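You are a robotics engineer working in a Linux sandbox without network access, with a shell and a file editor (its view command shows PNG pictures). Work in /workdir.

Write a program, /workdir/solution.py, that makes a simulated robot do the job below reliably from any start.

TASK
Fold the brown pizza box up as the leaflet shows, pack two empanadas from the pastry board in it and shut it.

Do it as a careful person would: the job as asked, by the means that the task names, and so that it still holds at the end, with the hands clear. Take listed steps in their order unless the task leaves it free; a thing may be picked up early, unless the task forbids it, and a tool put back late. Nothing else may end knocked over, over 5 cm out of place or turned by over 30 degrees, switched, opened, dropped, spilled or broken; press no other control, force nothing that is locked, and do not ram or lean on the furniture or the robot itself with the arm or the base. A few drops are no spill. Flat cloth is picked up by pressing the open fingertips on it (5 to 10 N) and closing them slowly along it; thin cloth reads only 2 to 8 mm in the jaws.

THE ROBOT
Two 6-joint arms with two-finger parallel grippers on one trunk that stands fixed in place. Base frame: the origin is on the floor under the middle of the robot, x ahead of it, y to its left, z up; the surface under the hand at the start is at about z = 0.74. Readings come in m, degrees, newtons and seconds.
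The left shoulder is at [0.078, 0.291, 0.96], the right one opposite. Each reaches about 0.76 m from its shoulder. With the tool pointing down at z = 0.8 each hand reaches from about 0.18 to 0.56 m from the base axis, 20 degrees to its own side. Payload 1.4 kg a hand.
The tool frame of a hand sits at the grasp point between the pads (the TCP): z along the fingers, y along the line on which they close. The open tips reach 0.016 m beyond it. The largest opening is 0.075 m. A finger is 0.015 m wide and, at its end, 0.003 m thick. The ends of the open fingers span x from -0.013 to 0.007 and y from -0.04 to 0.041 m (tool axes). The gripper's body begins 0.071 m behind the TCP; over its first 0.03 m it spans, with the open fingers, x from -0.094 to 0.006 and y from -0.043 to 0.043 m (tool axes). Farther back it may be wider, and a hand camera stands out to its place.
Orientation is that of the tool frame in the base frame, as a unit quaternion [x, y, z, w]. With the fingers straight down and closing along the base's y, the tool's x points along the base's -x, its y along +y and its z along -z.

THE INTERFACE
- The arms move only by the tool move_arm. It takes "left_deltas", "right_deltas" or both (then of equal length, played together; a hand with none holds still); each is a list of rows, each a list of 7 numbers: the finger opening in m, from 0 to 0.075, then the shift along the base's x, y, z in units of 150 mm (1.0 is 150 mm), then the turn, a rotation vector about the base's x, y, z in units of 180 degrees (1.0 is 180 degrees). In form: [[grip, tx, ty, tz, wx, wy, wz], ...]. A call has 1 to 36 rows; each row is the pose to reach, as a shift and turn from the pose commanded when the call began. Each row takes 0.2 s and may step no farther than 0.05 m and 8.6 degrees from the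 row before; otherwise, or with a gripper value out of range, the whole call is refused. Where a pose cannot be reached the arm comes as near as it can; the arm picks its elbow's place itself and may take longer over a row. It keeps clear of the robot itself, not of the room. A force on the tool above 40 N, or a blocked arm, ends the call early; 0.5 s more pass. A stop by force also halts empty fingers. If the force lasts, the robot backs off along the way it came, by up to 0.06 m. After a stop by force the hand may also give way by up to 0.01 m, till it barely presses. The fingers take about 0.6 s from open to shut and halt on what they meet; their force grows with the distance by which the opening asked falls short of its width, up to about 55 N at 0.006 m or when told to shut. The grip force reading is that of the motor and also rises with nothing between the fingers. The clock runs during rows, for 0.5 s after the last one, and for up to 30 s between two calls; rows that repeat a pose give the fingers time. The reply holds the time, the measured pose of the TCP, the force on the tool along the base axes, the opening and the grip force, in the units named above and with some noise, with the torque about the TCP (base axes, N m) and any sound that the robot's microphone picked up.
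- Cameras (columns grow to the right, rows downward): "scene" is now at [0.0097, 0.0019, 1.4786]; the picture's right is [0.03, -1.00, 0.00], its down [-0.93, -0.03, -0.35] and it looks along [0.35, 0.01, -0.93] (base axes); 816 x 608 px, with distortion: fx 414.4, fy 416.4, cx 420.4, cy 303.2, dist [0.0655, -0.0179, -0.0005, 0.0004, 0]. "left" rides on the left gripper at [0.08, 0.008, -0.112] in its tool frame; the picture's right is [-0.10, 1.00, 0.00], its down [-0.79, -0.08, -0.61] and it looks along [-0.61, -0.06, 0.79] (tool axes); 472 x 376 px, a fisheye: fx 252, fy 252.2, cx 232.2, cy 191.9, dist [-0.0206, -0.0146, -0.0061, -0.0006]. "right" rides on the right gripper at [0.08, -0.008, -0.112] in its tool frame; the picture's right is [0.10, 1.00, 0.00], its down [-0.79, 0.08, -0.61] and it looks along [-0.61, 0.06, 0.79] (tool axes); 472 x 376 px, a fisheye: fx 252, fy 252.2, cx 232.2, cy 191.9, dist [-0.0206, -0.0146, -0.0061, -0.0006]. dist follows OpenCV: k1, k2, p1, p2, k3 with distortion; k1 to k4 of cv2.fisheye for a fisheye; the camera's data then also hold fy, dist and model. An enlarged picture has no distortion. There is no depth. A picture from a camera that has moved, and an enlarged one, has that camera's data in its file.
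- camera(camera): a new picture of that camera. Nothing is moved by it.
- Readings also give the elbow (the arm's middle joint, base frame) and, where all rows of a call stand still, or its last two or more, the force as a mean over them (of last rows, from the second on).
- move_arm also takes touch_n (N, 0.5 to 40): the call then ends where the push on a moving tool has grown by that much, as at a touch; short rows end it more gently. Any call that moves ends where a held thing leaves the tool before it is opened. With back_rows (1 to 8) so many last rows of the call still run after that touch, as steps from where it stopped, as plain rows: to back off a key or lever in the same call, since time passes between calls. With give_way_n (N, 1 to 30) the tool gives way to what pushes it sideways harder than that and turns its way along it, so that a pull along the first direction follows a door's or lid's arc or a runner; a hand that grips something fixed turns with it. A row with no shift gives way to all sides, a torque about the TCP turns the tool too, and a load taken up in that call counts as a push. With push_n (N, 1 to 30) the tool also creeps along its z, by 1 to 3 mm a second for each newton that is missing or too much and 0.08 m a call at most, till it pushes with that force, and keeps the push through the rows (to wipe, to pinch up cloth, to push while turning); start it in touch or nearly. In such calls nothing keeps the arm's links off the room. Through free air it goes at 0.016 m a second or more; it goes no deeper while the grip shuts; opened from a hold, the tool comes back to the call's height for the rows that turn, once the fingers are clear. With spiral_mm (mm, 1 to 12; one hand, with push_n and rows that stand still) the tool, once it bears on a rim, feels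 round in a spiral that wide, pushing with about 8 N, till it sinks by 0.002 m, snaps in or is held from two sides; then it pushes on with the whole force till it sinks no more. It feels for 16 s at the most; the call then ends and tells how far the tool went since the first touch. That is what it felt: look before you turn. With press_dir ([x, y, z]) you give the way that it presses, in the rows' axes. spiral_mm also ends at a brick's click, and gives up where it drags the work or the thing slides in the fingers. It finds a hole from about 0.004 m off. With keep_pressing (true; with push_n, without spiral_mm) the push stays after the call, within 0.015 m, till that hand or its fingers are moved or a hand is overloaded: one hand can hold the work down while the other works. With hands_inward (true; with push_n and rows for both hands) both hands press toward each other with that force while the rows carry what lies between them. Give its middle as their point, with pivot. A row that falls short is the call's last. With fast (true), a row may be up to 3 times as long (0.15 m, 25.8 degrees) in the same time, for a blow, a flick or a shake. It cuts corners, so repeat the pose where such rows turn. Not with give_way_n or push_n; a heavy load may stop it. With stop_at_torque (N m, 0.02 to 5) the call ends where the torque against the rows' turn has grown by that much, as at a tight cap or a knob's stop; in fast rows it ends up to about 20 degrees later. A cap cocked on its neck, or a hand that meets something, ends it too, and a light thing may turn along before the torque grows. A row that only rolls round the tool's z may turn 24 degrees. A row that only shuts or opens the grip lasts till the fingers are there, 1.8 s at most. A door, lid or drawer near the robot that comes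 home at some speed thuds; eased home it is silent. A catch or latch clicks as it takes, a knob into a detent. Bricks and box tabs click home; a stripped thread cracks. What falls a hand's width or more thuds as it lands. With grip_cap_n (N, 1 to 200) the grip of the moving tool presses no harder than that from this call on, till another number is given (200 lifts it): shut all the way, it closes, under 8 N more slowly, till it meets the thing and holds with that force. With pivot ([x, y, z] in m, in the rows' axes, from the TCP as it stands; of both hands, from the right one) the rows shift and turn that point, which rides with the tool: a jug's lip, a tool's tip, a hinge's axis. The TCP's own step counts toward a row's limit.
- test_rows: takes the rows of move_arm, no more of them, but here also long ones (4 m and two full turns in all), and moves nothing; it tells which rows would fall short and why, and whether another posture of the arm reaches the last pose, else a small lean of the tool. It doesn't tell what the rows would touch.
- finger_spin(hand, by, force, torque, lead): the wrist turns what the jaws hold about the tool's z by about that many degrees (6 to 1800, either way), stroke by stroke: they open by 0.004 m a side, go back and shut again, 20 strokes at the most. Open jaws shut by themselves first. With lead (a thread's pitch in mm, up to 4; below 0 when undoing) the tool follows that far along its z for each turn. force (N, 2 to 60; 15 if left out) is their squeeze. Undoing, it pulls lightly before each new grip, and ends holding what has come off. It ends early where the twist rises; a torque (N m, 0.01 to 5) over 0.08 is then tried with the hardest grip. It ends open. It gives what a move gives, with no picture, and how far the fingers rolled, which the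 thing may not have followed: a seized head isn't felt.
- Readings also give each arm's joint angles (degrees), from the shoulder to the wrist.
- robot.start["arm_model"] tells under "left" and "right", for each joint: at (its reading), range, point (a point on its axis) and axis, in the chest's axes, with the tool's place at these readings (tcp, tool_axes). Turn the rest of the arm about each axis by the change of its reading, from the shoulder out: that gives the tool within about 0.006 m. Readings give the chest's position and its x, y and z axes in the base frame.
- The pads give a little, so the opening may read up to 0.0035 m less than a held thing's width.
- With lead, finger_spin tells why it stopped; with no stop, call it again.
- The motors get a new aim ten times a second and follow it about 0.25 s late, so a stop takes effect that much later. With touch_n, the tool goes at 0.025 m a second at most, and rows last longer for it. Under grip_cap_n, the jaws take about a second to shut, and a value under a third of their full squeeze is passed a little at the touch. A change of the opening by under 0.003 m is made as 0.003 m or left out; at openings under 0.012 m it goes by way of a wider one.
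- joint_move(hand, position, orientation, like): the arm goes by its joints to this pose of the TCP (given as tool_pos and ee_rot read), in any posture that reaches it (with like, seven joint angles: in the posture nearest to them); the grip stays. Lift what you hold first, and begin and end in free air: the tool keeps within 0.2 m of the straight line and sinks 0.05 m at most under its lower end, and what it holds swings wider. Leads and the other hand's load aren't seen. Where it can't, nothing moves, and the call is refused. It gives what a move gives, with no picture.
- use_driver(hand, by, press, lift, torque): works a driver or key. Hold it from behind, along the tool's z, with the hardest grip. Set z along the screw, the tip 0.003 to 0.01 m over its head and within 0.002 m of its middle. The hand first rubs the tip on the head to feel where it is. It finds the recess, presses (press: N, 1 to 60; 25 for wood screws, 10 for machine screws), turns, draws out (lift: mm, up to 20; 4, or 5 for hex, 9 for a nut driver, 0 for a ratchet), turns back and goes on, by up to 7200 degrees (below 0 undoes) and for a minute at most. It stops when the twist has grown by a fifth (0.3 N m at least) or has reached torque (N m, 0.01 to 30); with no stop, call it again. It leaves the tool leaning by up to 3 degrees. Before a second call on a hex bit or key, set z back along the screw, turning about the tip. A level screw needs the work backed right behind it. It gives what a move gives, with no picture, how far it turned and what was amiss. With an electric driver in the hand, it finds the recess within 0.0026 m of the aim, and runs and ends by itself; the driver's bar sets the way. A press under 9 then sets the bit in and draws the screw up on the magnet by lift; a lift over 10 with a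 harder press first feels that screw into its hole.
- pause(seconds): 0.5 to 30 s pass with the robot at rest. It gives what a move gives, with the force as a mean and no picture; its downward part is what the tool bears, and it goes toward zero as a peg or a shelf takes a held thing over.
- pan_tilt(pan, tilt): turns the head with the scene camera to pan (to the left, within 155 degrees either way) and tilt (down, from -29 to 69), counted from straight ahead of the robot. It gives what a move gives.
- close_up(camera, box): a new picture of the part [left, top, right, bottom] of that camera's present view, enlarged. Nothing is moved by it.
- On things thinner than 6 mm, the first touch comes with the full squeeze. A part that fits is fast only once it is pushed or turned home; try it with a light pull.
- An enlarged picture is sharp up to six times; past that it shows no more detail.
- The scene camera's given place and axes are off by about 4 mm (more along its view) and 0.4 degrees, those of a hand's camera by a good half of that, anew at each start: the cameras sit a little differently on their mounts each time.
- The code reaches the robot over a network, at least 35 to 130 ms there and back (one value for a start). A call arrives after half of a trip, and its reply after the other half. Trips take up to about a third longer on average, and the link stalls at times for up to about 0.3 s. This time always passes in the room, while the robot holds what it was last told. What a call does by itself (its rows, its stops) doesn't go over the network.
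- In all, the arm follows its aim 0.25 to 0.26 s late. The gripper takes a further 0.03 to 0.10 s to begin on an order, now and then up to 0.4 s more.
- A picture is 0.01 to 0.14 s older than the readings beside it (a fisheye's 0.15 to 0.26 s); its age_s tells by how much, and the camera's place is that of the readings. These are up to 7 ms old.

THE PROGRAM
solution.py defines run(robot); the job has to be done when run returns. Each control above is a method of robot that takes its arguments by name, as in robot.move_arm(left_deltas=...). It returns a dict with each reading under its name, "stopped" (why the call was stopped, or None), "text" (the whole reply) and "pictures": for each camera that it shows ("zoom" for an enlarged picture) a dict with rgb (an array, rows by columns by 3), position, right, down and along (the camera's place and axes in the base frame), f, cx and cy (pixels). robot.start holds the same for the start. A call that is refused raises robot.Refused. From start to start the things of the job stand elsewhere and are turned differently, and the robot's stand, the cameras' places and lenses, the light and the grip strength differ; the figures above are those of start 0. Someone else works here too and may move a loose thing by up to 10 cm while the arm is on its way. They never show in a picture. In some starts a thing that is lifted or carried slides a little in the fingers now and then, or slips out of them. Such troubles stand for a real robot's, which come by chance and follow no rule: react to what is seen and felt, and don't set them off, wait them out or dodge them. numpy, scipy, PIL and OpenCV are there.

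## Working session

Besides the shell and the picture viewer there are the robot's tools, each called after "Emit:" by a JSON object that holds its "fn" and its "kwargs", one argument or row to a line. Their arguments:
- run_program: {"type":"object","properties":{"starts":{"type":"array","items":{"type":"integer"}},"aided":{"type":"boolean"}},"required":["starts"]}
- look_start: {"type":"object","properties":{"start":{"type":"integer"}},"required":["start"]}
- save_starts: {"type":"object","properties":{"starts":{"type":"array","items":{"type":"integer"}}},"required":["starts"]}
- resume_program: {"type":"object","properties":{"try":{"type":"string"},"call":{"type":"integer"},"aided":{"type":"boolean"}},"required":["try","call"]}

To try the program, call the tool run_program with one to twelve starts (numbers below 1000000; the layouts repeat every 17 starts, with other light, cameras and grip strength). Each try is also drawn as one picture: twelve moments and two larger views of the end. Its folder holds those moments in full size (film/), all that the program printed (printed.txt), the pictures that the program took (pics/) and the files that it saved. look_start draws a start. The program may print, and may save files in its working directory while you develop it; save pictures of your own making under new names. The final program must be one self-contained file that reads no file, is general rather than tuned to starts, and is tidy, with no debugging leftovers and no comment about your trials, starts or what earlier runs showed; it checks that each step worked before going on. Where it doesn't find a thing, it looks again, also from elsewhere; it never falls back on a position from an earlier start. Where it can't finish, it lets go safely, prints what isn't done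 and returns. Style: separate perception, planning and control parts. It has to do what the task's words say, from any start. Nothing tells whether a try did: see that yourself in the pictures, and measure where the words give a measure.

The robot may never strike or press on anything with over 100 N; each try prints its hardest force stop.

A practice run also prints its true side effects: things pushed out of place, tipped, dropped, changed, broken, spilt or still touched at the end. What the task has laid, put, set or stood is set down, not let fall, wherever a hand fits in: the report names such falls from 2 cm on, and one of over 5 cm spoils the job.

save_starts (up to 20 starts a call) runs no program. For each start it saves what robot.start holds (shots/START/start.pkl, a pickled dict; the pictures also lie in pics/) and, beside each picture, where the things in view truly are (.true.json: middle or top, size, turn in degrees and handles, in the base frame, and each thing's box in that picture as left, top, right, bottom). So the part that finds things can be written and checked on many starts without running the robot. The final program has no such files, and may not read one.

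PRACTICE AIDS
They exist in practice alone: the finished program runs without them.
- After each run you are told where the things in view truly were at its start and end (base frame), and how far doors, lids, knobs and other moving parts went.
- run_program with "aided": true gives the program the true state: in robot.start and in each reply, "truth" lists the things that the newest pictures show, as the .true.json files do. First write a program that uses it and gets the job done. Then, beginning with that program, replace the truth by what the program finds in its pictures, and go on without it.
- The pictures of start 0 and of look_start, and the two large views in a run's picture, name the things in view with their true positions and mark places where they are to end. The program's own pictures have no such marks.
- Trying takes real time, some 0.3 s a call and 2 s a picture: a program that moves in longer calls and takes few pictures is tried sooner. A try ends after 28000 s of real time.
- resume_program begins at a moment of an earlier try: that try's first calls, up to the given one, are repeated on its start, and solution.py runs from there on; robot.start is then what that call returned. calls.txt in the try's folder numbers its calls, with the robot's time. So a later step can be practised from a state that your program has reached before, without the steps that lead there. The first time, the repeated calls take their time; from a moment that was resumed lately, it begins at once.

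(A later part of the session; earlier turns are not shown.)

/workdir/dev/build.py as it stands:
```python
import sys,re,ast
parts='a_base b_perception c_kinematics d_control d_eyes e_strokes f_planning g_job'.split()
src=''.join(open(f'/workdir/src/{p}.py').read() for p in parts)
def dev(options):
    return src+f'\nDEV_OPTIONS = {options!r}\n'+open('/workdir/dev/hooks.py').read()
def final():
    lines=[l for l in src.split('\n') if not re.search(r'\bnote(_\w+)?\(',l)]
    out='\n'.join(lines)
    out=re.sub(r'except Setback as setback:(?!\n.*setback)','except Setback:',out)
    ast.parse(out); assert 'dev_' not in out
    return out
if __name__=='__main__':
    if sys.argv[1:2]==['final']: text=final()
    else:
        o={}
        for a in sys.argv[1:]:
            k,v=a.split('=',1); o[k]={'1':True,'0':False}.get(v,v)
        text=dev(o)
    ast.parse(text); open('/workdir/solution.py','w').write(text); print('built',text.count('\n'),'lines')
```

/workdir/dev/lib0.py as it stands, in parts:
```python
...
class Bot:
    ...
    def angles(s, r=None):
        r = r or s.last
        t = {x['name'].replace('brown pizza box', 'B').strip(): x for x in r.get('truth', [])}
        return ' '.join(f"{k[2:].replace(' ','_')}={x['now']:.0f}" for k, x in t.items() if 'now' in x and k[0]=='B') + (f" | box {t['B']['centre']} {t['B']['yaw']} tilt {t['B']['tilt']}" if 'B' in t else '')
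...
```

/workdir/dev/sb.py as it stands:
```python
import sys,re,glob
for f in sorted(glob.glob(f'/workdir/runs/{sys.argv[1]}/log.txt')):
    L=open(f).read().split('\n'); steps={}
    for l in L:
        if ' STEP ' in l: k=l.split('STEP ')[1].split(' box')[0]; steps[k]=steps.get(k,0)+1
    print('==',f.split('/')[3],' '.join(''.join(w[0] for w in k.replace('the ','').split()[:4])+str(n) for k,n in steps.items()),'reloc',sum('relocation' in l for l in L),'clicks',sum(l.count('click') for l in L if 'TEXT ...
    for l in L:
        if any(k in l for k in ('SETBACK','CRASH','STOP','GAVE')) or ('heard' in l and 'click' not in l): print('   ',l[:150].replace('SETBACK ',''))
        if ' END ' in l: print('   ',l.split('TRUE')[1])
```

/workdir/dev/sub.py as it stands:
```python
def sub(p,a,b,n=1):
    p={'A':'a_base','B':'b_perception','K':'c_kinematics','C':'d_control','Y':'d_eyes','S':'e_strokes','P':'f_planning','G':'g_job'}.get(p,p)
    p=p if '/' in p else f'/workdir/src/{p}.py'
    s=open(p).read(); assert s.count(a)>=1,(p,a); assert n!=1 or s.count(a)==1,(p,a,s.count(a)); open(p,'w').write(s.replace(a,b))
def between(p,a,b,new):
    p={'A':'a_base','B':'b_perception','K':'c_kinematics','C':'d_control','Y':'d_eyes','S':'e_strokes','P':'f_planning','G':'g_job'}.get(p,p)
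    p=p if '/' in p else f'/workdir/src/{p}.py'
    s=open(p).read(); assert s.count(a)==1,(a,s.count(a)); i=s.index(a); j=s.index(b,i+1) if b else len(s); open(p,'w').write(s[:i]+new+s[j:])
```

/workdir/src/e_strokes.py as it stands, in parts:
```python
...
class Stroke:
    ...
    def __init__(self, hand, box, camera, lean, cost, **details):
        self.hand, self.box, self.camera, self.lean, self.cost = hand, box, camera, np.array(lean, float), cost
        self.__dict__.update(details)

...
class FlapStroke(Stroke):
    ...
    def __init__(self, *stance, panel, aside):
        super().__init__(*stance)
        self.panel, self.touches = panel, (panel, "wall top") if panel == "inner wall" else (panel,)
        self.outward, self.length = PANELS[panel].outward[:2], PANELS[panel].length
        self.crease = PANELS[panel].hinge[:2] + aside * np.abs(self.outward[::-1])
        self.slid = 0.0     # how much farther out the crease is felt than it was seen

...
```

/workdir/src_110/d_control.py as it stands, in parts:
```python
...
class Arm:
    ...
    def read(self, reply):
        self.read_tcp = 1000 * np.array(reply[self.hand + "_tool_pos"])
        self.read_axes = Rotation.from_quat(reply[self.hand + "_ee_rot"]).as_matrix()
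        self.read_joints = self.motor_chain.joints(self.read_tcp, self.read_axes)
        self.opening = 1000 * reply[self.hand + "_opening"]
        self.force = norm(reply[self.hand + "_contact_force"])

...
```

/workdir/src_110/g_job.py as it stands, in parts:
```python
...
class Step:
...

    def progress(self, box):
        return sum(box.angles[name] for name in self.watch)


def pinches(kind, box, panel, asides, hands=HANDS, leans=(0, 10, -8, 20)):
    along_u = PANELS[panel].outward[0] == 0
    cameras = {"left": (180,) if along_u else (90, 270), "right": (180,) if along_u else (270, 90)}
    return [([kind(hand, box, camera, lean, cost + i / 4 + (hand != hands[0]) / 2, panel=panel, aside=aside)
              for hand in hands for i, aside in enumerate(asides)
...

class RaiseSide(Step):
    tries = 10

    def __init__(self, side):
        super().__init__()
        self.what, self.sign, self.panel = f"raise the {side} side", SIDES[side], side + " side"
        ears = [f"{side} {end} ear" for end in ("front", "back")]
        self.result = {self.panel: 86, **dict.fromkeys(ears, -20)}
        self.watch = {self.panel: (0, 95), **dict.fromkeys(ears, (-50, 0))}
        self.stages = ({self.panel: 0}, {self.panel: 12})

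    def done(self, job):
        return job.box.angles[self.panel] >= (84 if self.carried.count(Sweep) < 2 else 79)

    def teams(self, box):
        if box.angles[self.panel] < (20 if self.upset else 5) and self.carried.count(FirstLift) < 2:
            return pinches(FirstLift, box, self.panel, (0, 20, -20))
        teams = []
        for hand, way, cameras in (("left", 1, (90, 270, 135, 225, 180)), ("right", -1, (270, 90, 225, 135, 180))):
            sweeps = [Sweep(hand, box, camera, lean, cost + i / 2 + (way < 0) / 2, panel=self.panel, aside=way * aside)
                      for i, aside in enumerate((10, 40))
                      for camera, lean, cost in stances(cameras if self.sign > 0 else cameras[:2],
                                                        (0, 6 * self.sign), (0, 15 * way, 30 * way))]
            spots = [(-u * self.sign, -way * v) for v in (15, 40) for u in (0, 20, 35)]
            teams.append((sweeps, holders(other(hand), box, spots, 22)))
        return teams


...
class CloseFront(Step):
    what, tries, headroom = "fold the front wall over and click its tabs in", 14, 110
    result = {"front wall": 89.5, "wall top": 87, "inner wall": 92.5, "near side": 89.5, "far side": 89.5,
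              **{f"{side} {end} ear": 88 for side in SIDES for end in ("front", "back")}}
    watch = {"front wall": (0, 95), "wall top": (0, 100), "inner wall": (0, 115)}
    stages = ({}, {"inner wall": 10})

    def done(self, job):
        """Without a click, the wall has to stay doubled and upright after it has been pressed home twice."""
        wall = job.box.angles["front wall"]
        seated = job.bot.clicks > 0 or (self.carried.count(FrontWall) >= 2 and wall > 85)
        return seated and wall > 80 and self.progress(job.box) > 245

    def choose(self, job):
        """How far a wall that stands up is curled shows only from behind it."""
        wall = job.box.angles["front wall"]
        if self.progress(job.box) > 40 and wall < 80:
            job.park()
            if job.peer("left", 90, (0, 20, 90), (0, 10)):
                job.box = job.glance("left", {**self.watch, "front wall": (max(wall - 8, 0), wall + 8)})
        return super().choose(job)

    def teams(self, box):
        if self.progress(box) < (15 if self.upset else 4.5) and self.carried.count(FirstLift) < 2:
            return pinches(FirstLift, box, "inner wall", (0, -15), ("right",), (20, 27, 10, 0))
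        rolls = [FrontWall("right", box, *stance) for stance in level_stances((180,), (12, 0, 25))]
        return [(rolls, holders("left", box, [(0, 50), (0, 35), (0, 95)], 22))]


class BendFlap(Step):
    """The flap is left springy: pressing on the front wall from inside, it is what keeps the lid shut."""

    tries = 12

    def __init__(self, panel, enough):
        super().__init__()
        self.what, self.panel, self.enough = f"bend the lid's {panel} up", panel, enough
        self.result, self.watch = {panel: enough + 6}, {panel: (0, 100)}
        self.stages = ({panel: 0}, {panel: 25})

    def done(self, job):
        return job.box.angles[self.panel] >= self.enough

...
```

Emit:
{"fn": "run_program", "kwargs": {
  "starts": [153,151,138,103,107,128],
  "aided": true
}}

```text
start 153: the program ran to its end; ended at 371 s after 303 calls; force stops 0; side effects: none; picture: runs/119_start153/film.png
truly, at the start (base frame, m): brown pizza box middle [0.261, 0.141, 0.741], turned -39.0 degrees; empanada middle [0.296, -0.126, 0.769], turned -121.0 degrees; brown pizza box inside top [0.262, 0.142, 0.743], turned -39.0 degrees; empanada middle [0.372, -0.18, 0.769], turned -133.0 degrees; new sieve middle [0.31, -0.41, 0.786], turned -90.0 degrees; ring nut middle [0.21, -0.44, 0.75], turned 180.0 degrees; brown pizza box back wall middle [0.323, 0.217, 0.741], turned to -0.0 degrees (shut 90.0, open 0.0); brown pizza box right side middle [0.342, 0.076, 0.741], turned to 0.0 degrees (shut 90.0, open 0.0); brown pizza box right back ear middle [0.403, 0.152, 0.741], turned to 0.0 degrees (shut 90.0, open 0.0); brown pizza box left side middle [0.181, 0.205, 0.741], turned to 0.0 degrees (shut 90.0, open 0.0); brown pizza box left back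 ear middle [0.242, 0.281, 0.741], turned to 0.0 degrees (shut 90.0, open 0.0); brown pizza box front wall middle [0.2, 0.064, 0.741], turned to -0.0 degrees (shut 90.0, open 0.0); rusty sieve middle [0.42, -0.33, 0.786], turned -90.0 degrees; brown pizza box lid middle [0.381, 0.29, 0.741], turned to 0.0 degrees (shut 90.0, open 0.0); scrap tray middle [0.31, -0.75, 0.755], turned -90.0 degrees; brown pizza box wall top middle [0.184, 0.045, 0.741], turned to 0.0 degrees (shut 90.0, open 0.0)
truly, at the end (base frame, m): brown pizza box middle [0.364, 0.17, 0.742], turned 3.0 degrees; empanada middle [0.296, -0.126, 0.769], turned -121.0 degrees; brown pizza box inside top [0.364, 0.172, 0.743], turned 3.0 degrees; empanada middle [0.372, -0.18, 0.769], turned -133.0 degrees; new sieve middle [0.31, -0.41, 0.786], turned -90.0 degrees; ring nut middle [0.21, -0.44, 0.75], turned 180.0 degrees; brown pizza box left lid wing middle [0.261, 0.358, 0.747], turned to 20.3 degrees (shut 90.0, open 0.0); brown pizza box lid flap middle [0.348, 0.449, 0.747], turned to 17.2 degrees (shut 90.0, open 0.0); brown pizza box lid middle [0.353, 0.361, 0.742], turned to 0.0 degrees (shut 90.0, open 0.0); rusty sieve middle [0.42, -0.33, 0.786], turned -90.0 degrees; brown pizza box left back ear middle [0.257, 0.261, 0.748], turned to 0.1 degrees (shut 90.0, open 0.0); brown pizza box right lid wing middle [0.446, 0.37, 0.745], turned to 11.1 degrees (shut 90.0, open 0.0); brown pizza box back wall middle [0.359, 0.268, 0.742], turned to 0.0 degrees (shut 90.0, open 0.0); brown pizza box right back ear middle [0.461, 0.274, 0.746], turned to 0.1 degrees (shut 90.0, open 0.0); brown pizza box left side middle [0.262, 0.164, 0.748], turned to 16.4 degrees (shut 90.0, open 0.0); pastry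 board middle [0.334, -0.153, 0.747], turned -126.0 degrees
truly, parts that move: brown pizza box back wall turns from 90 (shut) to 0 (open) degrees: -0 at the start, -0.1 to 0.1 on the way, 0 at the end; brown pizza box right side turns from 90 (shut) to 0 (open) degrees: 0 at the start, 0 to 11.5 on the way, 11.5 at the end; brown pizza box right back ear turns from 90 (shut) to 0 (open) degrees: 0 at the start, 0 to 0.1 on the way, 0.1 at the end; brown pizza box left side turns from 90 (shut) to 0 (open) degrees: 0 at the start, 0 to 16.4 on the way, 16.4 at the end; brown pizza box left back ear turns from 90 (shut) to 0 (open) degrees: 0 at the start, 0 to 0.1 on the way, 0.1 at the end; brown pizza box front wall turns from 90 (shut) to 0 (open) degrees: -0 at the start, -0.2 to 0.2 on the way, -0 at the end; brown pizza box lid turns from 90 (shut) to 0 (open) degrees: 0 at the start, -0.1 to 0.1 on the way, 0 at the end; brown pizza box wall top turns from 90 (shut) to 0 (open) degrees: 0 at the start, -0.1 to 13.7 on the way, 0.5 at the end

start 151: the program ran to its end; ended at 338 s after 273 calls; force stops 0; side effects: none; picture: runs/119_start151/film.png
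truly, at the start (base frame, m): brown pizza box middle [0.442, 0.24, 0.741], turned 3.0 degrees; empanada middle [0.508, -0.105, 0.769], turned -30.0 degrees; brown pizza box inside top [0.442, 0.241, 0.743], turned 3.0 degrees; empanada middle [0.562, -0.028, 0.769], turned -42.0 degrees; ring nut middle [0.36, -0.39, 0.75], turned 180.0 degrees; new sieve middle [0.46, -0.36, 0.786], turned -90.0 degrees; brown pizza box left side middle [0.339, 0.234, 0.741], turned to 0.0 degrees (shut 90.0, open 0.0); brown pizza box left back ear middle [0.335, 0.332, 0.741], turned to 0.0 degrees (shut 90.0, open 0.0); brown pizza box left front ear middle [0.344, 0.134, 0.741], turned to -0.0 degrees (shut 90.0, open 0.0); brown pizza box back wall middle [0.437, 0.338, 0.741], turned to -0.0 degrees (shut 90.0, open 0.0); brown pizza box front wall middle [0.447, 0.141, 0.741], turned to -0.0 degrees (shut 90.0, open 0.0); brown pizza box wall top middle [0.448, 0.117, 0.741], turned to -0.0 degrees (shut 90.0, open 0.0); brown pizza box left lid wing middle [0.34, 0.429, 0.741], turned to 0.0 degrees (shut 90.0, open 0.0); brown pizza box inner wall middle [0.45, 0.092, 0.741], turned to 0.0 degrees (shut 90.0, open 0.0); scrap tray middle [0.46, -0.7, 0.755], turned -90.0 degrees; rusty sieve middle [0.57, -0.28, 0.786], turned -90.0 degrees
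truly, at the end (base frame, m): brown pizza box middle [0.39, 0.181, 0.742], turned 4.0 degrees; empanada middle [0.508, -0.105, 0.769], turned -30.0 degrees; brown pizza box inside top [0.39, 0.183, 0.743], turned 4.0 degrees; empanada middle [0.562, -0.028, 0.769], turned -42.0 degrees; brown pizza box left lid wing middle [0.284, 0.368, 0.747], turned to 20.2 degrees (shut 90.0, open 0.0); brown pizza box lid flap middle [0.37, 0.46, 0.747], turned to 17.2 degrees (shut 90.0, open 0.0); ring nut middle [0.36, -0.39, 0.75], turned 180.0 degrees; brown pizza box lid middle [0.377, 0.372, 0.741], turned to 0.0 degrees (shut 90.0, open 0.0); brown pizza box left back ear middle [0.281, 0.271, 0.746], turned to 0.0 degrees (shut 90.0, open 0.0); new sieve middle [0.46, -0.36, 0.786], turned -90.0 degrees; brown pizza box back wall middle [0.383, 0.279, 0.742], turned to 0.0 degrees (shut 90.0, open 0.0); brown pizza box right lid wing middle [0.469, 0.382, 0.747], turned to 18.8 degrees (shut 90.0, open 0.0); brown pizza box left side middle [0.288, 0.174, 0.746], turned to 12.8 degrees (shut 90.0, open 0.0); brown pizza box right back ear middle [0.486, 0.286, 0.743], turned to 0.0 degrees (shut 90.0, open 0.0); scrap tray middle [0.46, -0.7, 0.755], turned -90.0 degrees; rusty sieve middle [0.57, -0.28, 0.786], turned -90.0 degrees
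truly, parts that move: brown pizza box left side turns from 90 (shut) to 0 (open) degrees: 0 at the start, 0 to 34.1 on the way, 12.8 at the end; brown pizza box left back ear turns from 90 (shut) to 0 (open) degrees: 0 at the start, 0 to 0 on the way, 0 at the end; brown pizza box left front ear turns from 90 (shut) to 0 (open) degrees: -0 at the start, -0 to 0.1 on the way, 0.1 at the end; brown pizza box back wall turns from 90 (shut) to 0 (open) degrees: -0 at the start, -0.1 to 0.3 on the way, 0 at the end; brown pizza box front wall turns from 90 (shut) to 0 (open) degrees: -0 at the start, -0.1 to 0.2 on the way, -0.1 at the end; brown pizza box wall top turns from 90 (shut) to 0 (open) degrees: -0 at the start, -0.1 to 11.7 on the way, 0.5 at the end; brown pizza box left lid wing turns from 90 (shut) to 0 (open) degrees: 0 at the start, 0 to 49.5 on the way, 20.2 at the end; brown pizza box inner wall turns from 90 (shut) to 0 (open) degrees: 0 at the start, -0.1 to 20.5 on the way, 5 at the end

start 138: the program ran to its end; ended at 357 s after 276 calls; force stops 0; side effects: none; picture: runs/119_start138/film.png
truly, at the start (base frame, m): brown pizza box middle [0.512, -0.047, 0.741], turned 29.0 degrees; empanada middle [0.444, -0.356, 0.769], turned -159.0 degrees; brown pizza box inside top [0.511, -0.045, 0.743], turned 29.0 degrees; empanada middle [0.401, -0.274, 0.769], turned -147.0 degrees; ring nut middle [0.36, -0.54, 0.75], turned 180.0 degrees; brown pizza box lid flap middle [0.375, 0.197, 0.741], turned to 0.0 degrees (shut 90.0, open 0.0); new sieve middle [0.46, -0.51, 0.786], turned -90.0 degrees; brown pizza box lid middle [0.418, 0.12, 0.741], turned to 0.0 degrees (shut 90.0, open 0.0); pastry board middle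 [0.423, -0.315, 0.747], turned -152.0 degrees; brown pizza box right lid wing middle [0.498, 0.168, 0.741], turned to 0.0 degrees (shut 90.0, open 0.0); brown pizza box left lid wing middle [0.336, 0.077, 0.741], turned to 0.0 degrees (shut 90.0, open 0.0); rusty sieve middle [0.57, -0.43, 0.786], turned -90.0 degrees
truly, at the end (base frame, m): brown pizza box middle [0.431, 0.049, 0.742], turned 5.0 degrees; empanada middle [0.444, -0.356, 0.769], turned -159.0 degrees; brown pizza box inside top [0.431, 0.05, 0.743], turned 5.0 degrees; empanada middle [0.401, -0.274, 0.769], turned -147.0 degrees; ring nut middle [0.36, -0.54, 0.75], turned 180.0 degrees; new sieve middle [0.46, -0.51, 0.786], turned -90.0 degrees; brown pizza box lid flap middle [0.409, 0.327, 0.747], turned to 17.5 degrees (shut 90.0, open 0.0); pastry board middle [0.423, -0.315, 0.747], turned -152.0 degrees; brown pizza box left lid wing middle [0.323, 0.235, 0.747], turned to 19.7 degrees (shut 90.0, open 0.0); brown pizza box lid middle [0.416, 0.239, 0.741], turned to 0.0 degrees (shut 90.0, open 0.0); rusty sieve middle [0.57, -0.43, 0.786], turned -90.0 degrees; brown pizza box left back ear middle [0.321, 0.138, 0.745], turned to 0.0 degrees (shut 90.0, open 0.0); brown pizza box right lid wing middle [0.508, 0.25, 0.745], turned to 11.3 degrees (shut 90.0, open 0.0); brown pizza box back wall middle [0.423, 0.147, 0.742], turned to -0.0 degrees (shut 90.0, open 0.0)
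truly, parts that move: brown pizza box lid flap turns from 90 (shut) to 0 (open) degrees: 0 at the start, 0 to 41.1 on the way, 17.5 at the end; brown pizza box lid turns from 90 (shut) to 0 (open) degrees: 0 at the start, 0 to 0.1 on the way, 0 at the end; brown pizza box right lid wing turns from 90 (shut) to 0 (open) degrees: 0 at the start, 0 to 11.3 on the way, 11.3 at the end; brown pizza box left lid wing turns from 90 (shut) to 0 (open) degrees: 0 at the start, 0 to 45.7 on the way, 19.7 at the end; brown pizza box left front ear turns from 90 (shut) to 0 (open) degrees: -0 at the start, -0 to -0 on the way, 0 at the end; brown pizza box back wall turns from 90 (shut) to 0 (open) degrees: -0 at the start, -0.1 to -0 on the way, -0 at the end; brown pizza box right back ear turns from 90 (shut) to 0 (open) degrees: 0 at the start, 0 to 0 on the way, 0 at the end; brown pizza box left back ear turns from 90 (shut) to 0 (open) degrees: 0 at the start, 0 to 0 on the way, 0 at the end

start 103: the program ran to its end; ended at 326 s after 276 calls; force stops 0; side effects: none; picture: runs/119_start103/film.png
truly, at the start (base frame, m): brown pizza box middle [0.357, 0.154, 0.741], turned 29.0 degrees; empanada middle [0.447, -0.182, 0.769], turned 130.0 degrees; brown pizza box inside top [0.356, 0.156, 0.743], turned 29.0 degrees; empanada middle [0.511, -0.114, 0.769], turned 142.0 degrees; new sieve middle [0.41, -0.46, 0.786], turned -90.0 degrees; ring nut middle [0.31, -0.49, 0.75], turned 180.0 degrees; brown pizza box back wall middle [0.309, 0.24, 0.741], turned to -0.0 degrees (shut 90.0, open 0.0); brown pizza box right back ear middle [0.4, 0.289, 0.741], turned to 0.0 degrees (shut 90.0, open 0.0); brown pizza box right side middle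 [0.447, 0.204, 0.741], turned to 0.0 degrees (shut 90.0, open 0.0); brown pizza box left back ear middle [0.22, 0.19, 0.741], turned to 0.0 degrees (shut 90.0, open 0.0); brown pizza box left side middle [0.267, 0.104, 0.741], turned to 0.0 degrees (shut 90.0, open 0.0); brown pizza box lid middle [0.264, 0.322, 0.741], turned to -0.0 degrees (shut 90.0, open 0.0); brown pizza box front wall middle [0.404, 0.068, 0.741], turned to -0.0 degrees (shut 90.0, open 0.0); brown pizza box right lid wing middle [0.345, 0.369, 0.741], turned to 0.0 degrees (shut 90.0, open 0.0); rusty sieve middle [0.52, -0.38, 0.786], turned -90.0 degrees; brown pizza box left lid wing middle [0.181, 0.279, 0.741], turned to 0.0 degrees (shut 90.0, open 0.0)
truly, at the end (base frame, m): brown pizza box middle [0.368, 0.116, 0.742], turned -6.0 degrees; empanada middle [0.447, -0.182, 0.769], turned 130.0 degrees; brown pizza box inside top [0.368, 0.118, 0.743], turned -6.0 degrees; empanada middle [0.511, -0.114, 0.769], turned 142.0 degrees; ring nut middle [0.31, -0.49, 0.75], turned 180.0 degrees; new sieve middle [0.41, -0.46, 0.786], turned -90.0 degrees; brown pizza box left lid wing middle [0.295, 0.318, 0.747], turned to 20.1 degrees (shut 90.0, open 0.0); brown pizza box lid flap middle [0.395, 0.393, 0.747], turned to 19.1 degrees (shut 90.0, open 0.0); brown pizza box lid middle [0.386, 0.306, 0.741], turned to 0.0 degrees (shut 90.0, open 0.0); brown pizza box left back ear middle [0.275, 0.223, 0.747], turned to 0.0 degrees (shut 90.0, open 0.0); rusty sieve middle [0.52, -0.38, 0.786], turned -90.0 degrees; brown pizza box right lid wing middle [0.479, 0.3, 0.746], turned to 17.3 degrees (shut 90.0, open 0.0); brown pizza box back wall middle [0.377, 0.214, 0.742], turned to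 -0.0 degrees (shut 90.0, open 0.0); brown pizza box left side middle [0.266, 0.126, 0.747], turned to 14.5 degrees (shut 90.0, open 0.0); brown pizza box right back ear middle [0.479, 0.203, 0.746], turned to 0.0 degrees (shut 90.0, open 0.0); pastry board middle [0.479, -0.148, 0.747], turned 137.0 degrees
truly, parts that move: brown pizza box back wall turns from 90 (shut) to 0 (open) degrees: -0 at the start, -0.1 to 0.1 on the way, -0 at the end; brown pizza box right back ear turns from 90 (shut) to 0 (open) degrees: 0 at the start, 0 to 0 on the way, 0 at the end; brown pizza box right side turns from 90 (shut) to 0 (open) degrees: 0 at the start, 0 to 37 on the way, 13.1 at the end; brown pizza box left back ear turns from 90 (shut) to 0 (open) degrees: 0 at the start, 0 to 0.1 on the way, 0 at the end; brown pizza box left side turns from 90 (shut) to 0 (open) degrees: 0 at the start, 0 to 14.5 on the way, 14.5 at the end; brown pizza box lid turns from 90 (shut) to 0 (open) degrees: -0 at the start, -0.1 to 0.1 on the way, 0 at the end; brown pizza box front wall turns from 90 (shut) to 0 (open) degrees: -0 at the start, -0.1 to 0.1 on the way, -0 at the end; brown pizza box right lid wing turns from 90 (shut) to 0 (open) degrees: 0 at the start, 0 to 38.2 on the way, 17.3 at the end

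start 107: the program ran to its end; ended at 362 s after 292 calls; force stops 0; side effects: none; picture: runs/119_start107/film.png
truly, at the start (base frame, m): brown pizza box middle [0.465, 0.065, 0.741], turned -13.0 degrees; empanada middle [0.547, -0.222, 0.769], turned -75.0 degrees; brown pizza box inside top [0.466, 0.067, 0.743], turned -13.0 degrees; empanada middle [0.639, -0.206, 0.769], turned -87.0 degrees; ring nut middle [0.41, -0.49, 0.75], turned 180.0 degrees; new sieve middle [0.51, -0.46, 0.786], turned -90.0 degrees; brown pizza box left lid wing middle [0.418, 0.275, 0.741], turned to 0.0 degrees (shut 90.0, open 0.0); brown pizza box lid flap middle [0.529, 0.338, 0.741], turned to 0.0 degrees (shut 90.0, open 0.0); brown pizza box left back ear middle [0.387, 0.184, 0.741], turned to 0.0 degrees (shut 90.0, open 0.0); brown pizza box lid middle [0.509, 0.252, 0.741], turned to 0.0 degrees (shut 90.0, open 0.0); scrap tray middle [0.51, -0.8, 0.755], turned -90.0 degrees; brown pizza box back wall middle [0.488, 0.161, 0.741], turned to -0.0 degrees (shut 90.0, open 0.0); rusty sieve middle [0.62, -0.38, 0.786], turned -90.0 degrees; brown pizza box left side middle [0.365, 0.089, 0.741], turned to 0.0 degrees (shut 90.0, open 0.0); brown pizza box right lid wing middle [0.6, 0.233, 0.741], turned to 0.0 degrees (shut 90.0, open 0.0)
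truly, at the end (base frame, m): brown pizza box middle [0.448, 0.082, 0.742], turned 0.0 degrees; empanada middle [0.547, -0.222, 0.769], turned -75.0 degrees; brown pizza box inside top [0.448, 0.083, 0.743], turned 0.0 degrees; empanada middle [0.639, -0.206, 0.769], turned -87.0 degrees; ring nut middle [0.41, -0.49, 0.75], turned 180.0 degrees; brown pizza box left lid wing middle [0.357, 0.276, 0.747], turned to 20.4 degrees (shut 90.0, open 0.0); new sieve middle [0.51, -0.46, 0.786], turned -90.0 degrees; brown pizza box lid flap middle [0.45, 0.36, 0.747], turned to 18.8 degrees (shut 90.0, open 0.0); brown pizza box lid middle [0.449, 0.273, 0.741], turned to 0.0 degrees (shut 90.0, open 0.0); brown pizza box left back ear middle [0.347, 0.18, 0.746], turned to 0.1 degrees (shut 90.0, open 0.0); brown pizza box back wall middle [0.449, 0.18, 0.742], turned to -0.0 degrees (shut 90.0, open 0.0); brown pizza box right lid wing middle [0.542, 0.275, 0.747], turned to 18.5 degrees (shut 90.0, open 0.0); rusty sieve middle [0.62, -0.38, 0.786], turned -90.0 degrees; brown pizza box left side middle [0.346, 0.082, 0.746], turned to 12.9 degrees (shut 90.0, open 0.0)
truly, parts that move: brown pizza box left lid wing turns from 90 (shut) to 0 (open) degrees: 0 at the start, 0 to 49.7 on the way, 20.4 at the end; brown pizza box lid flap turns from 90 (shut) to 0 (open) degrees: 0 at the start, 0 to 38.8 on the way, 18.8 at the end; brown pizza box left back ear turns from 90 (shut) to 0 (open) degrees: 0 at the start, 0 to 0.1 on the way, 0.1 at the end; brown pizza box lid turns from 90 (shut) to 0 (open) degrees: 0 at the start, -0.1 to 0.1 on the way, 0 at the end; brown pizza box back wall turns from 90 (shut) to 0 (open) degrees: -0 at the start, -0.1 to 0.1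 on the way, -0 at the end; brown pizza box left side turns from 90 (shut) to 0 (open) degrees: 0 at the start, 0 to 33 on the way, 12.9 at the end; brown pizza box right lid wing turns from 90 (shut) to 0 (open) degrees: 0 at the start, 0 to 42.3 on the way, 18.5 at the end; brown pizza box right back ear turns from 90 (shut) to 0 (open) degrees: 0 at the start, 0 to 0 on the way, 0 at the end

start 128: the program ran to its end; ended at 328 s after 266 calls; force stops 0; side effects: none; picture: runs/119_start128/film.png
truly, at the start (base frame, m): brown pizza box middle [0.426, 0.262, 0.741], turned 5.0 degrees; empanada middle [0.5, -0.061, 0.769], turned 145.0 degrees; brown pizza box inside top [0.426, 0.264, 0.743], turned 5.0 degrees; empanada middle [0.44, -0.132, 0.769], turned 133.0 degrees; new sieve middle [0.46, -0.36, 0.786], turned -90.0 degrees; ring nut middle [0.36, -0.39, 0.75], turned 180.0 degrees; brown pizza box left side middle [0.323, 0.253, 0.741], turned to 0.0 degrees (shut 90.0, open 0.0); brown pizza box left back ear middle [0.315, 0.35, 0.741], turned to 0.0 degrees (shut 90.0, open 0.0); brown pizza box left front ear middle [0.333, 0.153, 0.741], turned to -0.0 degrees (shut 90.0, open 0.0); brown pizza box back wall middle [0.417, 0.36, 0.741], turned to -0.0 degrees (shut 90.0, open 0.0); brown pizza box left lid wing middle [0.315, 0.447, 0.741], turned to 0.0 degrees (shut 90.0, open 0.0); brown pizza box front wall middle [0.435, 0.164, 0.741], turned to -0.0 degrees (shut 90.0, open 0.0); brown pizza box wall top middle [0.437, 0.139, 0.741], turned to -0.0 degrees (shut 90.0, open 0.0); brown pizza box lid middle [0.409, 0.452, 0.741], turned to 0.0 degrees (shut 90.0, open 0.0); brown pizza box inner wall middle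 [0.44, 0.115, 0.741], turned to 0.0 degrees (shut 90.0, open 0.0); rusty sieve middle [0.57, -0.28, 0.786], turned -90.0 degrees
truly, at the end (base frame, m): brown pizza box middle [0.362, 0.175, 0.742], turned 6.0 degrees; empanada middle [0.5, -0.061, 0.769], turned 145.0 degrees; brown pizza box inside top [0.361, 0.176, 0.743], turned 6.0 degrees; empanada middle [0.44, -0.132, 0.769], turned 133.0 degrees; brown pizza box lid flap middle [0.333, 0.452, 0.747], turned to 17.7 degrees (shut 90.0, open 0.0); brown pizza box left lid wing middle [0.25, 0.358, 0.747], turned to 21.2 degrees (shut 90.0, open 0.0); ring nut middle [0.36, -0.39, 0.75], turned 180.0 degrees; brown pizza box lid middle [0.342, 0.365, 0.741], turned to 0.0 degrees (shut 90.0, open 0.0); new sieve middle [0.46, -0.36, 0.786], turned -90.0 degrees; brown pizza box left back ear middle [0.25, 0.261, 0.747], turned to 0.3 degrees (shut 90.0, open 0.0); brown pizza box right lid wing middle [0.434, 0.377, 0.746], turned to 15.7 degrees (shut 90.0, open 0.0); brown pizza box back wall middle [0.352, 0.272, 0.742], turned to -0.0 degrees (shut 90.0, open 0.0); brown pizza box right back ear middle [0.453, 0.282, 0.746], turned to 0.0 degrees (shut 90.0, open 0.0); brown pizza box left side middle [0.26, 0.164, 0.747], turned to 14.8 degrees (shut 90.0, open 0.0); scrap tray middle [0.46, -0.7, 0.755], turned -90.0 degrees; rusty sieve middle [0.57, -0.28, 0.786], turned -90.0 degrees
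truly, parts that move: brown pizza box left side turns from 90 (shut) to 0 (open) degrees: 0 at the start, 0 to 39.9 on the way, 14.8 at the end; brown pizza box left back ear turns from 90 (shut) to 0 (open) degrees: 0 at the start, 0 to 0.4 on the way, 0.3 at the end; brown pizza box left front ear turns from 90 (shut) to 0 (open) degrees: -0 at the start, -0 to -0 on the way, 0 at the end; brown pizza box back wall turns from 90 (shut) to 0 (open) degrees: -0 at the start, -0.1 to 0.2 on the way, -0 at the end; brown pizza box left lid wing turns from 90 (shut) to 0 (open) degrees: 0 at the start, 0 to 45.6 on the way, 21.2 at the end; brown pizza box front wall turns from 90 (shut) to 0 (open) degrees: -0 at the start, -0.1 to 0.3 on the way, -0 at the end; brown pizza box wall top turns from 90 (shut) to 0 (open) degrees: -0 at the start, -0.1 to 10.6 on the way, 0.8 at the end; brown pizza box lid turns from 90 (shut) to 0 (open) degrees: 0 at the start, -0.2 to 0.1 on the way, 0 at the end
```

```bash
cd /workdir; for d in runs/119*; do echo $d; grep "RES\|SETB\|CRASH" $d/log.txt | cut -d' ' -f3- | cut -c1-150; done
```

```text
runs/119_start103
RES FS l 90 0 in -19 r-1 cmd32 F3,27 o64 g6 a0 u-0 | in -20 r25 cmd28 F9,23 o56 g10 a37 u-1 -> 13
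RES NS l 90 0 in -20 r-2 cmd28 F2,29 o62 g10 a0 u7 | in -17 r25 cmd24 F8,24 o45 g0 a14 u3 -> 14
RES FW l 90 0 in -27 r-2 cmd33 F0,28 o62 g5 a0 u-5 | in -20 r25 cmd29 F10,20 o44 g10 a38 u-6 -> 17
RES NW l 90 0 in -29 r-2 cmd29 F3,28 o63 g6 a0 u3 | in -28 r25 cmd25 F6,25 o55 g10 a49 u3 -> 20
RES FL l 180 0 in -29 r-2 cmd33 F1,28 o61 g6 a0 u-1 | in -18 r26 cmd29 F6,29 o44 g10 a42 u-1 -> 19
RES IW r 180 10 in -21 r-2 cmd28 F2,30 o63 g6 a0 u5 | in -17 r25 cmd24 F9,26 o54 g10 a25 u5 -> 6
runs/119_start107
RES FS l 90 0 in -20 r-2 cmd32 F-2,28 o63 g10 a0 u-10 | in -28 r22 cmd28 F7,24 o57 g10 a36 u-10 -> 12
RES NS l 90 0 in -18 r-2 cmd28 F1,30 o60 g6 a0 u8 | in -18 r25 cmd23 F7,28 o53 g7 a33 u7 -> 13
RES FW l 90 0 in -25 r-1 cmd34 F1,29 o63 g7 a0 u-7 | in -22 r25 cmd30 F8,22 o49 g10 a42 u-7 -> 18
RES NW l 90 0 in -29 r-2 cmd30 F-0,27 o61 g7 a0 u10 | in -24 r26 cmd26 F7,28 o52 g10 a50 u10 -> 20
RES FL l 180 0 in -29 r-2 cmd30 F0,29 o63 g6 a0 u1 | in -18 r25 cmd26 F5,26 o42 g9 a39 u-1 -> 19
RES IW r 180 20 in -21 r-2 cmd27 F3,29 o62 g7 a0 u4 | in -16 r25 cmd23 F10,23 o52 g7 a24 u4 -> 6
runs/119_start128
RES FS l 90 0 in -18 r-2 cmd32 F4,27 o62 g7 a0 u-10 | in -18 r25 cmd28 F8,24 o51 g0 a14 u-14 -> 13
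RES NS l 90 0 in -19 r-2 cmd29 F2,29 o63 g11 a0 u13 | in -19 r25 cmd25 F9,27 o56 g11 a40 u13 -> 15
RES FW l 90 0 in -28 r-2 cmd33 F2,28 o62 g7 a0 u-9 | in -31 r24 cmd28 F11,23 o51 g0 a16 u-10 -> 16
RES NW l 90 0 in -29 r-2 cmd30 F3,28 o63 g6 a0 u10 | in -21 r26 cmd26 F7,27 o48 g9 a46 u9 -> 21
RES FL l 180 0 in -28 r-1 cmd34 F1,30 o62 g7 a0 u-2 | in -30 r23 cmd30 F7,26 o54 g11 a44 u-2 -> 18
RES IW r 180 20 in -22 r-2 cmd28 F3,30 o63 g7 a-0 u8 | in -12 r25 cmd24 F6,27 o49 g10 a27 u8 -> 8
runs/119_start138
SETBACK raise the far side the left hand cannot reach
RES NS l 90 0 in -20 r-3 cmd28 F2,30 o61 g10 a0 u4 | in -14 r22 cmd24 F2,24 o8 g0 a10 u2 -> 10
RES FW l 90 0 in -28 r-2 cmd32 F5,29 o63 g8 a0 u-2 | in -27 r21 cmd28 F4,24 o1 g0 a11 u-3 -> 11
RES NW l 90 0 in -28 r-2 cmd31 F3,28 o63 g10 a0 u3 | in -25 r25 cmd26 F7,26 o50 g6 a46 u2 -> 20
RES FL l 180 0 in -29 r-2 cmd28 F1,31 o63 g10 a0 u3 | in -25 r24 cmd24 F6,25 o48 g5 a41 u-2 -> 18
RES IW r 180 20 in -21 r-2 cmd27 F1,28 o63 g10 a0 u2 | in -10 r25 cmd23 F8,25 o40 g0 a3 u-2 -> 3
runs/119_start151
RES FS l 90 0 in -19 r-2 cmd32 F4,27 o64 g6 a0 u-5 | in -19 r24 cmd28 F8,24 o41 g0 a5 u-6 -> 5
RES NS l 90 0 in -18 r-2 cmd29 F3,29 o58 g11 a0 u10 | in -13 r25 cmd25 F7,30 o50 g4 a34 u8 -> 13
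RES FW l 90 0 in -28 r-2 cmd33 F2,29 o64 g12 a0 u-7 | in -28 r24 cmd28 F10,23 o54 g8 a48 u-7 -> 19
RES NW l 90 0 in -29 r-2 cmd29 F2,30 o62 g8 a0 u9 | in -25 r25 cmd25 F6,27 o53 g7 a50 u9 -> 20
RES FL l 180 0 in -28 r-2 cmd33 F3,29 o62 g6 a0 u-3 | in -23 r23 cmd29 F8,24 o45 g6 a37 u-9 -> 17
RES IW r 180 27 in -20 r-2 cmd27 F4,30 o62 g6 a-0 u5 | in -8 r24 cmd23 F4,26 o44 g6 a20 u3 -> 5
runs/119_start153
RES FS l 90 0 in -17 r-2 cmd33 F3,29 o62 g7 a0 u-1 | in -21 r24 cmd29 F7,26 o47 g0 a12 u-1 -> 12
RES NS r 270 20 in -24 r-3 cmd27 F1,31 o63 g6 a0 u5 | in 1 r26 cmd22 F6,24 o32 g0 a16 u-0 -> 16
RES FW l 90 0 in -28 r-2 cmd34 F2,28 o60 g6 a0 u-5 | in -30 r24 cmd30 F9,25 o46 g0 a11 u-6 -> 11
RES NW l 270 0 in -28 r-2 cmd30 F3,28 o63 g7 a0 u3 | in -18 r26 cmd26 F6,26 o44 g8 a42 u3 -> 20
RES FL l 180 0 in -27 r-2 cmd34 F2,28 o60 g6 a0 u-3 | in -28 r24 cmd30 F7,28 o52 g9 a44 u-3 -> 17
RES IW r 180 20 in -19 r-1 cmd26 F3,31 o62 g8 a0 u4 | in -17 r24 cmd22 F6,27 o51 g9 a23 u4 -> 5
```

```bash
cd /workdir && python3 - <<'E'
exec(open('/workdir/dev/sub.py').read())
sub('G','''    def progress(self, box):
        return sum(box.angles[name] for name in self.watch)
''','''    def progress(self, box):
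        return sum(box.angles[name] for name in self.watch)

    def lies_too_flat(self, angle, least, ample):
        """Whether an edge needs a first lift before fingers can get under it; after a miss it is lifted amply."""
        missed = self.upset or self.carried[-1:] not in ([], [FirstLift])
        return angle < (ample if missed else least) and self.carried[-2:] != [FirstLift] * 2
''')
sub('G','if box.angles[self.panel] < (20 if self.upset else 5) and self.carried.count(FirstLift) < 2:','if self.lies_too_flat(box.angles[self.panel], 5, 20):')
sub('G','if self.progress(box) < (15 if self.upset else 4.5) and self.carried.count(FirstLift) < 2:','if self.lies_too_flat(self.progress(box), 4.5, 15):')
sub('G','''class RaiseSide(Step):
    tries = 10''','''class RaiseSide(Step):
    tries = 16''')
sub('G','tabs in", 14, 110','tabs in", 18, 110')
sub('G','    tries = 12\n\n    def __init__(self, panel, enough)','    tries = 16\n\n    def __init__(self, panel, enough)')
E
python3 dev/build.py truth=0 resume=/workdir/runs/110_start153/ck_237.pkl
```

```text
built 3044 lines
```

Emit:
{"fn": "resume_program", "kwargs": {
  "try": "110_start153",
  "call": 237,
  "aided": true
}}

```text
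start 153: the program ran to its end; ended at 1342 s after 799 calls; force stops 0; side effects: none; picture: runs/120_start153/film.png
truly, at the start (base frame, m): brown pizza box middle [0.261, 0.141, 0.741], turned -39.0 degrees; empanada middle [0.296, -0.126, 0.769], turned -121.0 degrees; brown pizza box inside top [0.262, 0.142, 0.743], turned -39.0 degrees; empanada middle [0.372, -0.18, 0.769], turned -133.0 degrees; new sieve middle [0.31, -0.41, 0.786], turned -90.0 degrees; ring nut middle [0.21, -0.44, 0.75], turned 180.0 degrees; brown pizza box back wall middle [0.323, 0.217, 0.741], turned to -0.0 degrees (shut 90.0, open 0.0); brown pizza box right side middle [0.342, 0.076, 0.741], turned to 0.0 degrees (shut 90.0, open 0.0); brown pizza box right back ear middle [0.403, 0.152, 0.741], turned to 0.0 degrees (shut 90.0, open 0.0); brown pizza box left side middle [0.181, 0.205, 0.741], turned to 0.0 degrees (shut 90.0, open 0.0); brown pizza box left back ear middle [0.242, 0.281, 0.741], turned to 0.0 degrees (shut 90.0, open 0.0); brown pizza box front wall middle [0.2, 0.064, 0.741], turned to -0.0 degrees (shut 90.0, open 0.0); rusty sieve middle [0.42, -0.33, 0.786], turned -90.0 degrees; brown pizza box lid middle [0.381, 0.29, 0.741], turned to 0.0 degrees (shut 90.0, open 0.0); scrap tray middle [0.31, -0.75, 0.755], turned -90.0 degrees; brown pizza box wall top middle [0.184, 0.045, 0.741], turned to 0.0 degrees (shut 90.0, open 0.0)
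truly, at the end (base frame, m): brown pizza box middle [0.381, 0.091, 0.741], turned -12.0 degrees; brown pizza box inside top [0.381, 0.092, 0.743], turned -12.0 degrees; new sieve middle [0.31, -0.41, 0.786], turned -90.0 degrees; ring nut middle [0.21, -0.44, 0.75], turned 180.0 degrees; rusty sieve middle [0.42, -0.33, 0.786], turned -90.0 degrees; brown pizza box left back ear middle [0.339, 0.174, 0.763], turned to 89.3 degrees (shut 90.0, open 0.0); pastry board middle [0.334, -0.153, 0.747], turned -126.0 degrees; brown pizza box back wall middle [0.396, 0.167, 0.763], turned to 87.1 degrees (shut 90.0, open 0.0); scrap tray middle [0.31, -0.75, 0.755], turned -90.0 degrees; brown pizza box left lid wing middle [0.307, 0.11, 0.767], turned to 91.1 degrees (shut 90.0, open 0.0); brown pizza box left side middle [0.301, 0.107, 0.763], turned to 89.6 degrees (shut 90.0, open 0.0); brown pizza box right back ear middle [0.452, 0.151, 0.763], turned to 89.3 degrees (shut 90.0, open 0.0); brown pizza box lid middle [0.382, 0.098, 0.784], turned to 93.4 degrees (shut 90.0, open 0.0); leaflet middle [0.658, -0.398, 0.873], turned -84.0 degrees
truly, parts that move: brown pizza box back wall turns from 90 (shut) to 0 (open) degrees: -0 at the start, -0.7 to 90.6 on the way, 87.1 at the end; brown pizza box right side turns from 90 (shut) to 0 (open) degrees: 0 at the start, 0 to 92.1 on the way, 89.6 at the end; brown pizza box right back ear turns from 90 (shut) to 0 (open) degrees: 0 at the start, -18.8 to 171.2 on the way, 89.3 at the end; brown pizza box left side turns from 90 (shut) to 0 (open) degrees: 0 at the start, 0 to 151.2 on the way, 89.6 at the end; brown pizza box left back ear turns from 90 (shut) to 0 (open) degrees: 0 at the start, -43.2 to 172 on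 the way, 89.3 at the end; brown pizza box front wall turns from 90 (shut) to 0 (open) degrees: -0 at the start, -0.1 to 91.7 on the way, 89.3 at the end; brown pizza box lid turns from 90 (shut) to 0 (open) degrees: 0 at the start, 0 to 94.1 on the way, 93.4 at the end; brown pizza box wall top turns from 90 (shut) to 0 (open) degrees: 0 at the start, 0 to 98.1 on the way, 85.3 at the end
```

```bash
cd /workdir; python3 dev/sb.py '120*'; python3 dev/fl3.py '120*'; tail -2 runs/120*/log.txt
```

```text
== 120_start153 rns3 fnbe1 fnfe1 ffbe1 fffe1 sfs1 sns1 ffwo2 blfw4 blnw3 blfu4 cbw1 pte2 sl1 reloc 4 clicks 2
     BW=87 FBE=89 FFE=90 FS=90 FW=90 FL=86 W=89 IW=94 L=93 NBE=89 NFE=90 NS=90 NW=91 WT=85 |381,91,-12
FL left 180 0.0 : 18
FW left 90 0.0 : 18
IW right 180 20.0 : 7
NS left 90 -8.0 : 0 13
NW left 90 0.0 : 20
1036 1342s LOOK [384.1  93.2 -11.4] BW:88/87 L:94/93 err[3.1 2.2 0.6]
1036 1342s END TRUE BW=87 FBE=89 FFE=90 FS=90 FW=90 FL=86 W=89 IW=94 L=93 NBE=89 NFE=90 NS=90 NW=91 WT=85 |381,91,-12
```

```bash
cd /workdir && rm -rf src_120 && cp -r src src_120 && python3 dev/build.py truth=0 && df -h /workdir | tail -1 && du -sh runs
```

```text
built 3044 lines
/dev/vda        252G   19G   63G  23% /
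17G	runs
```

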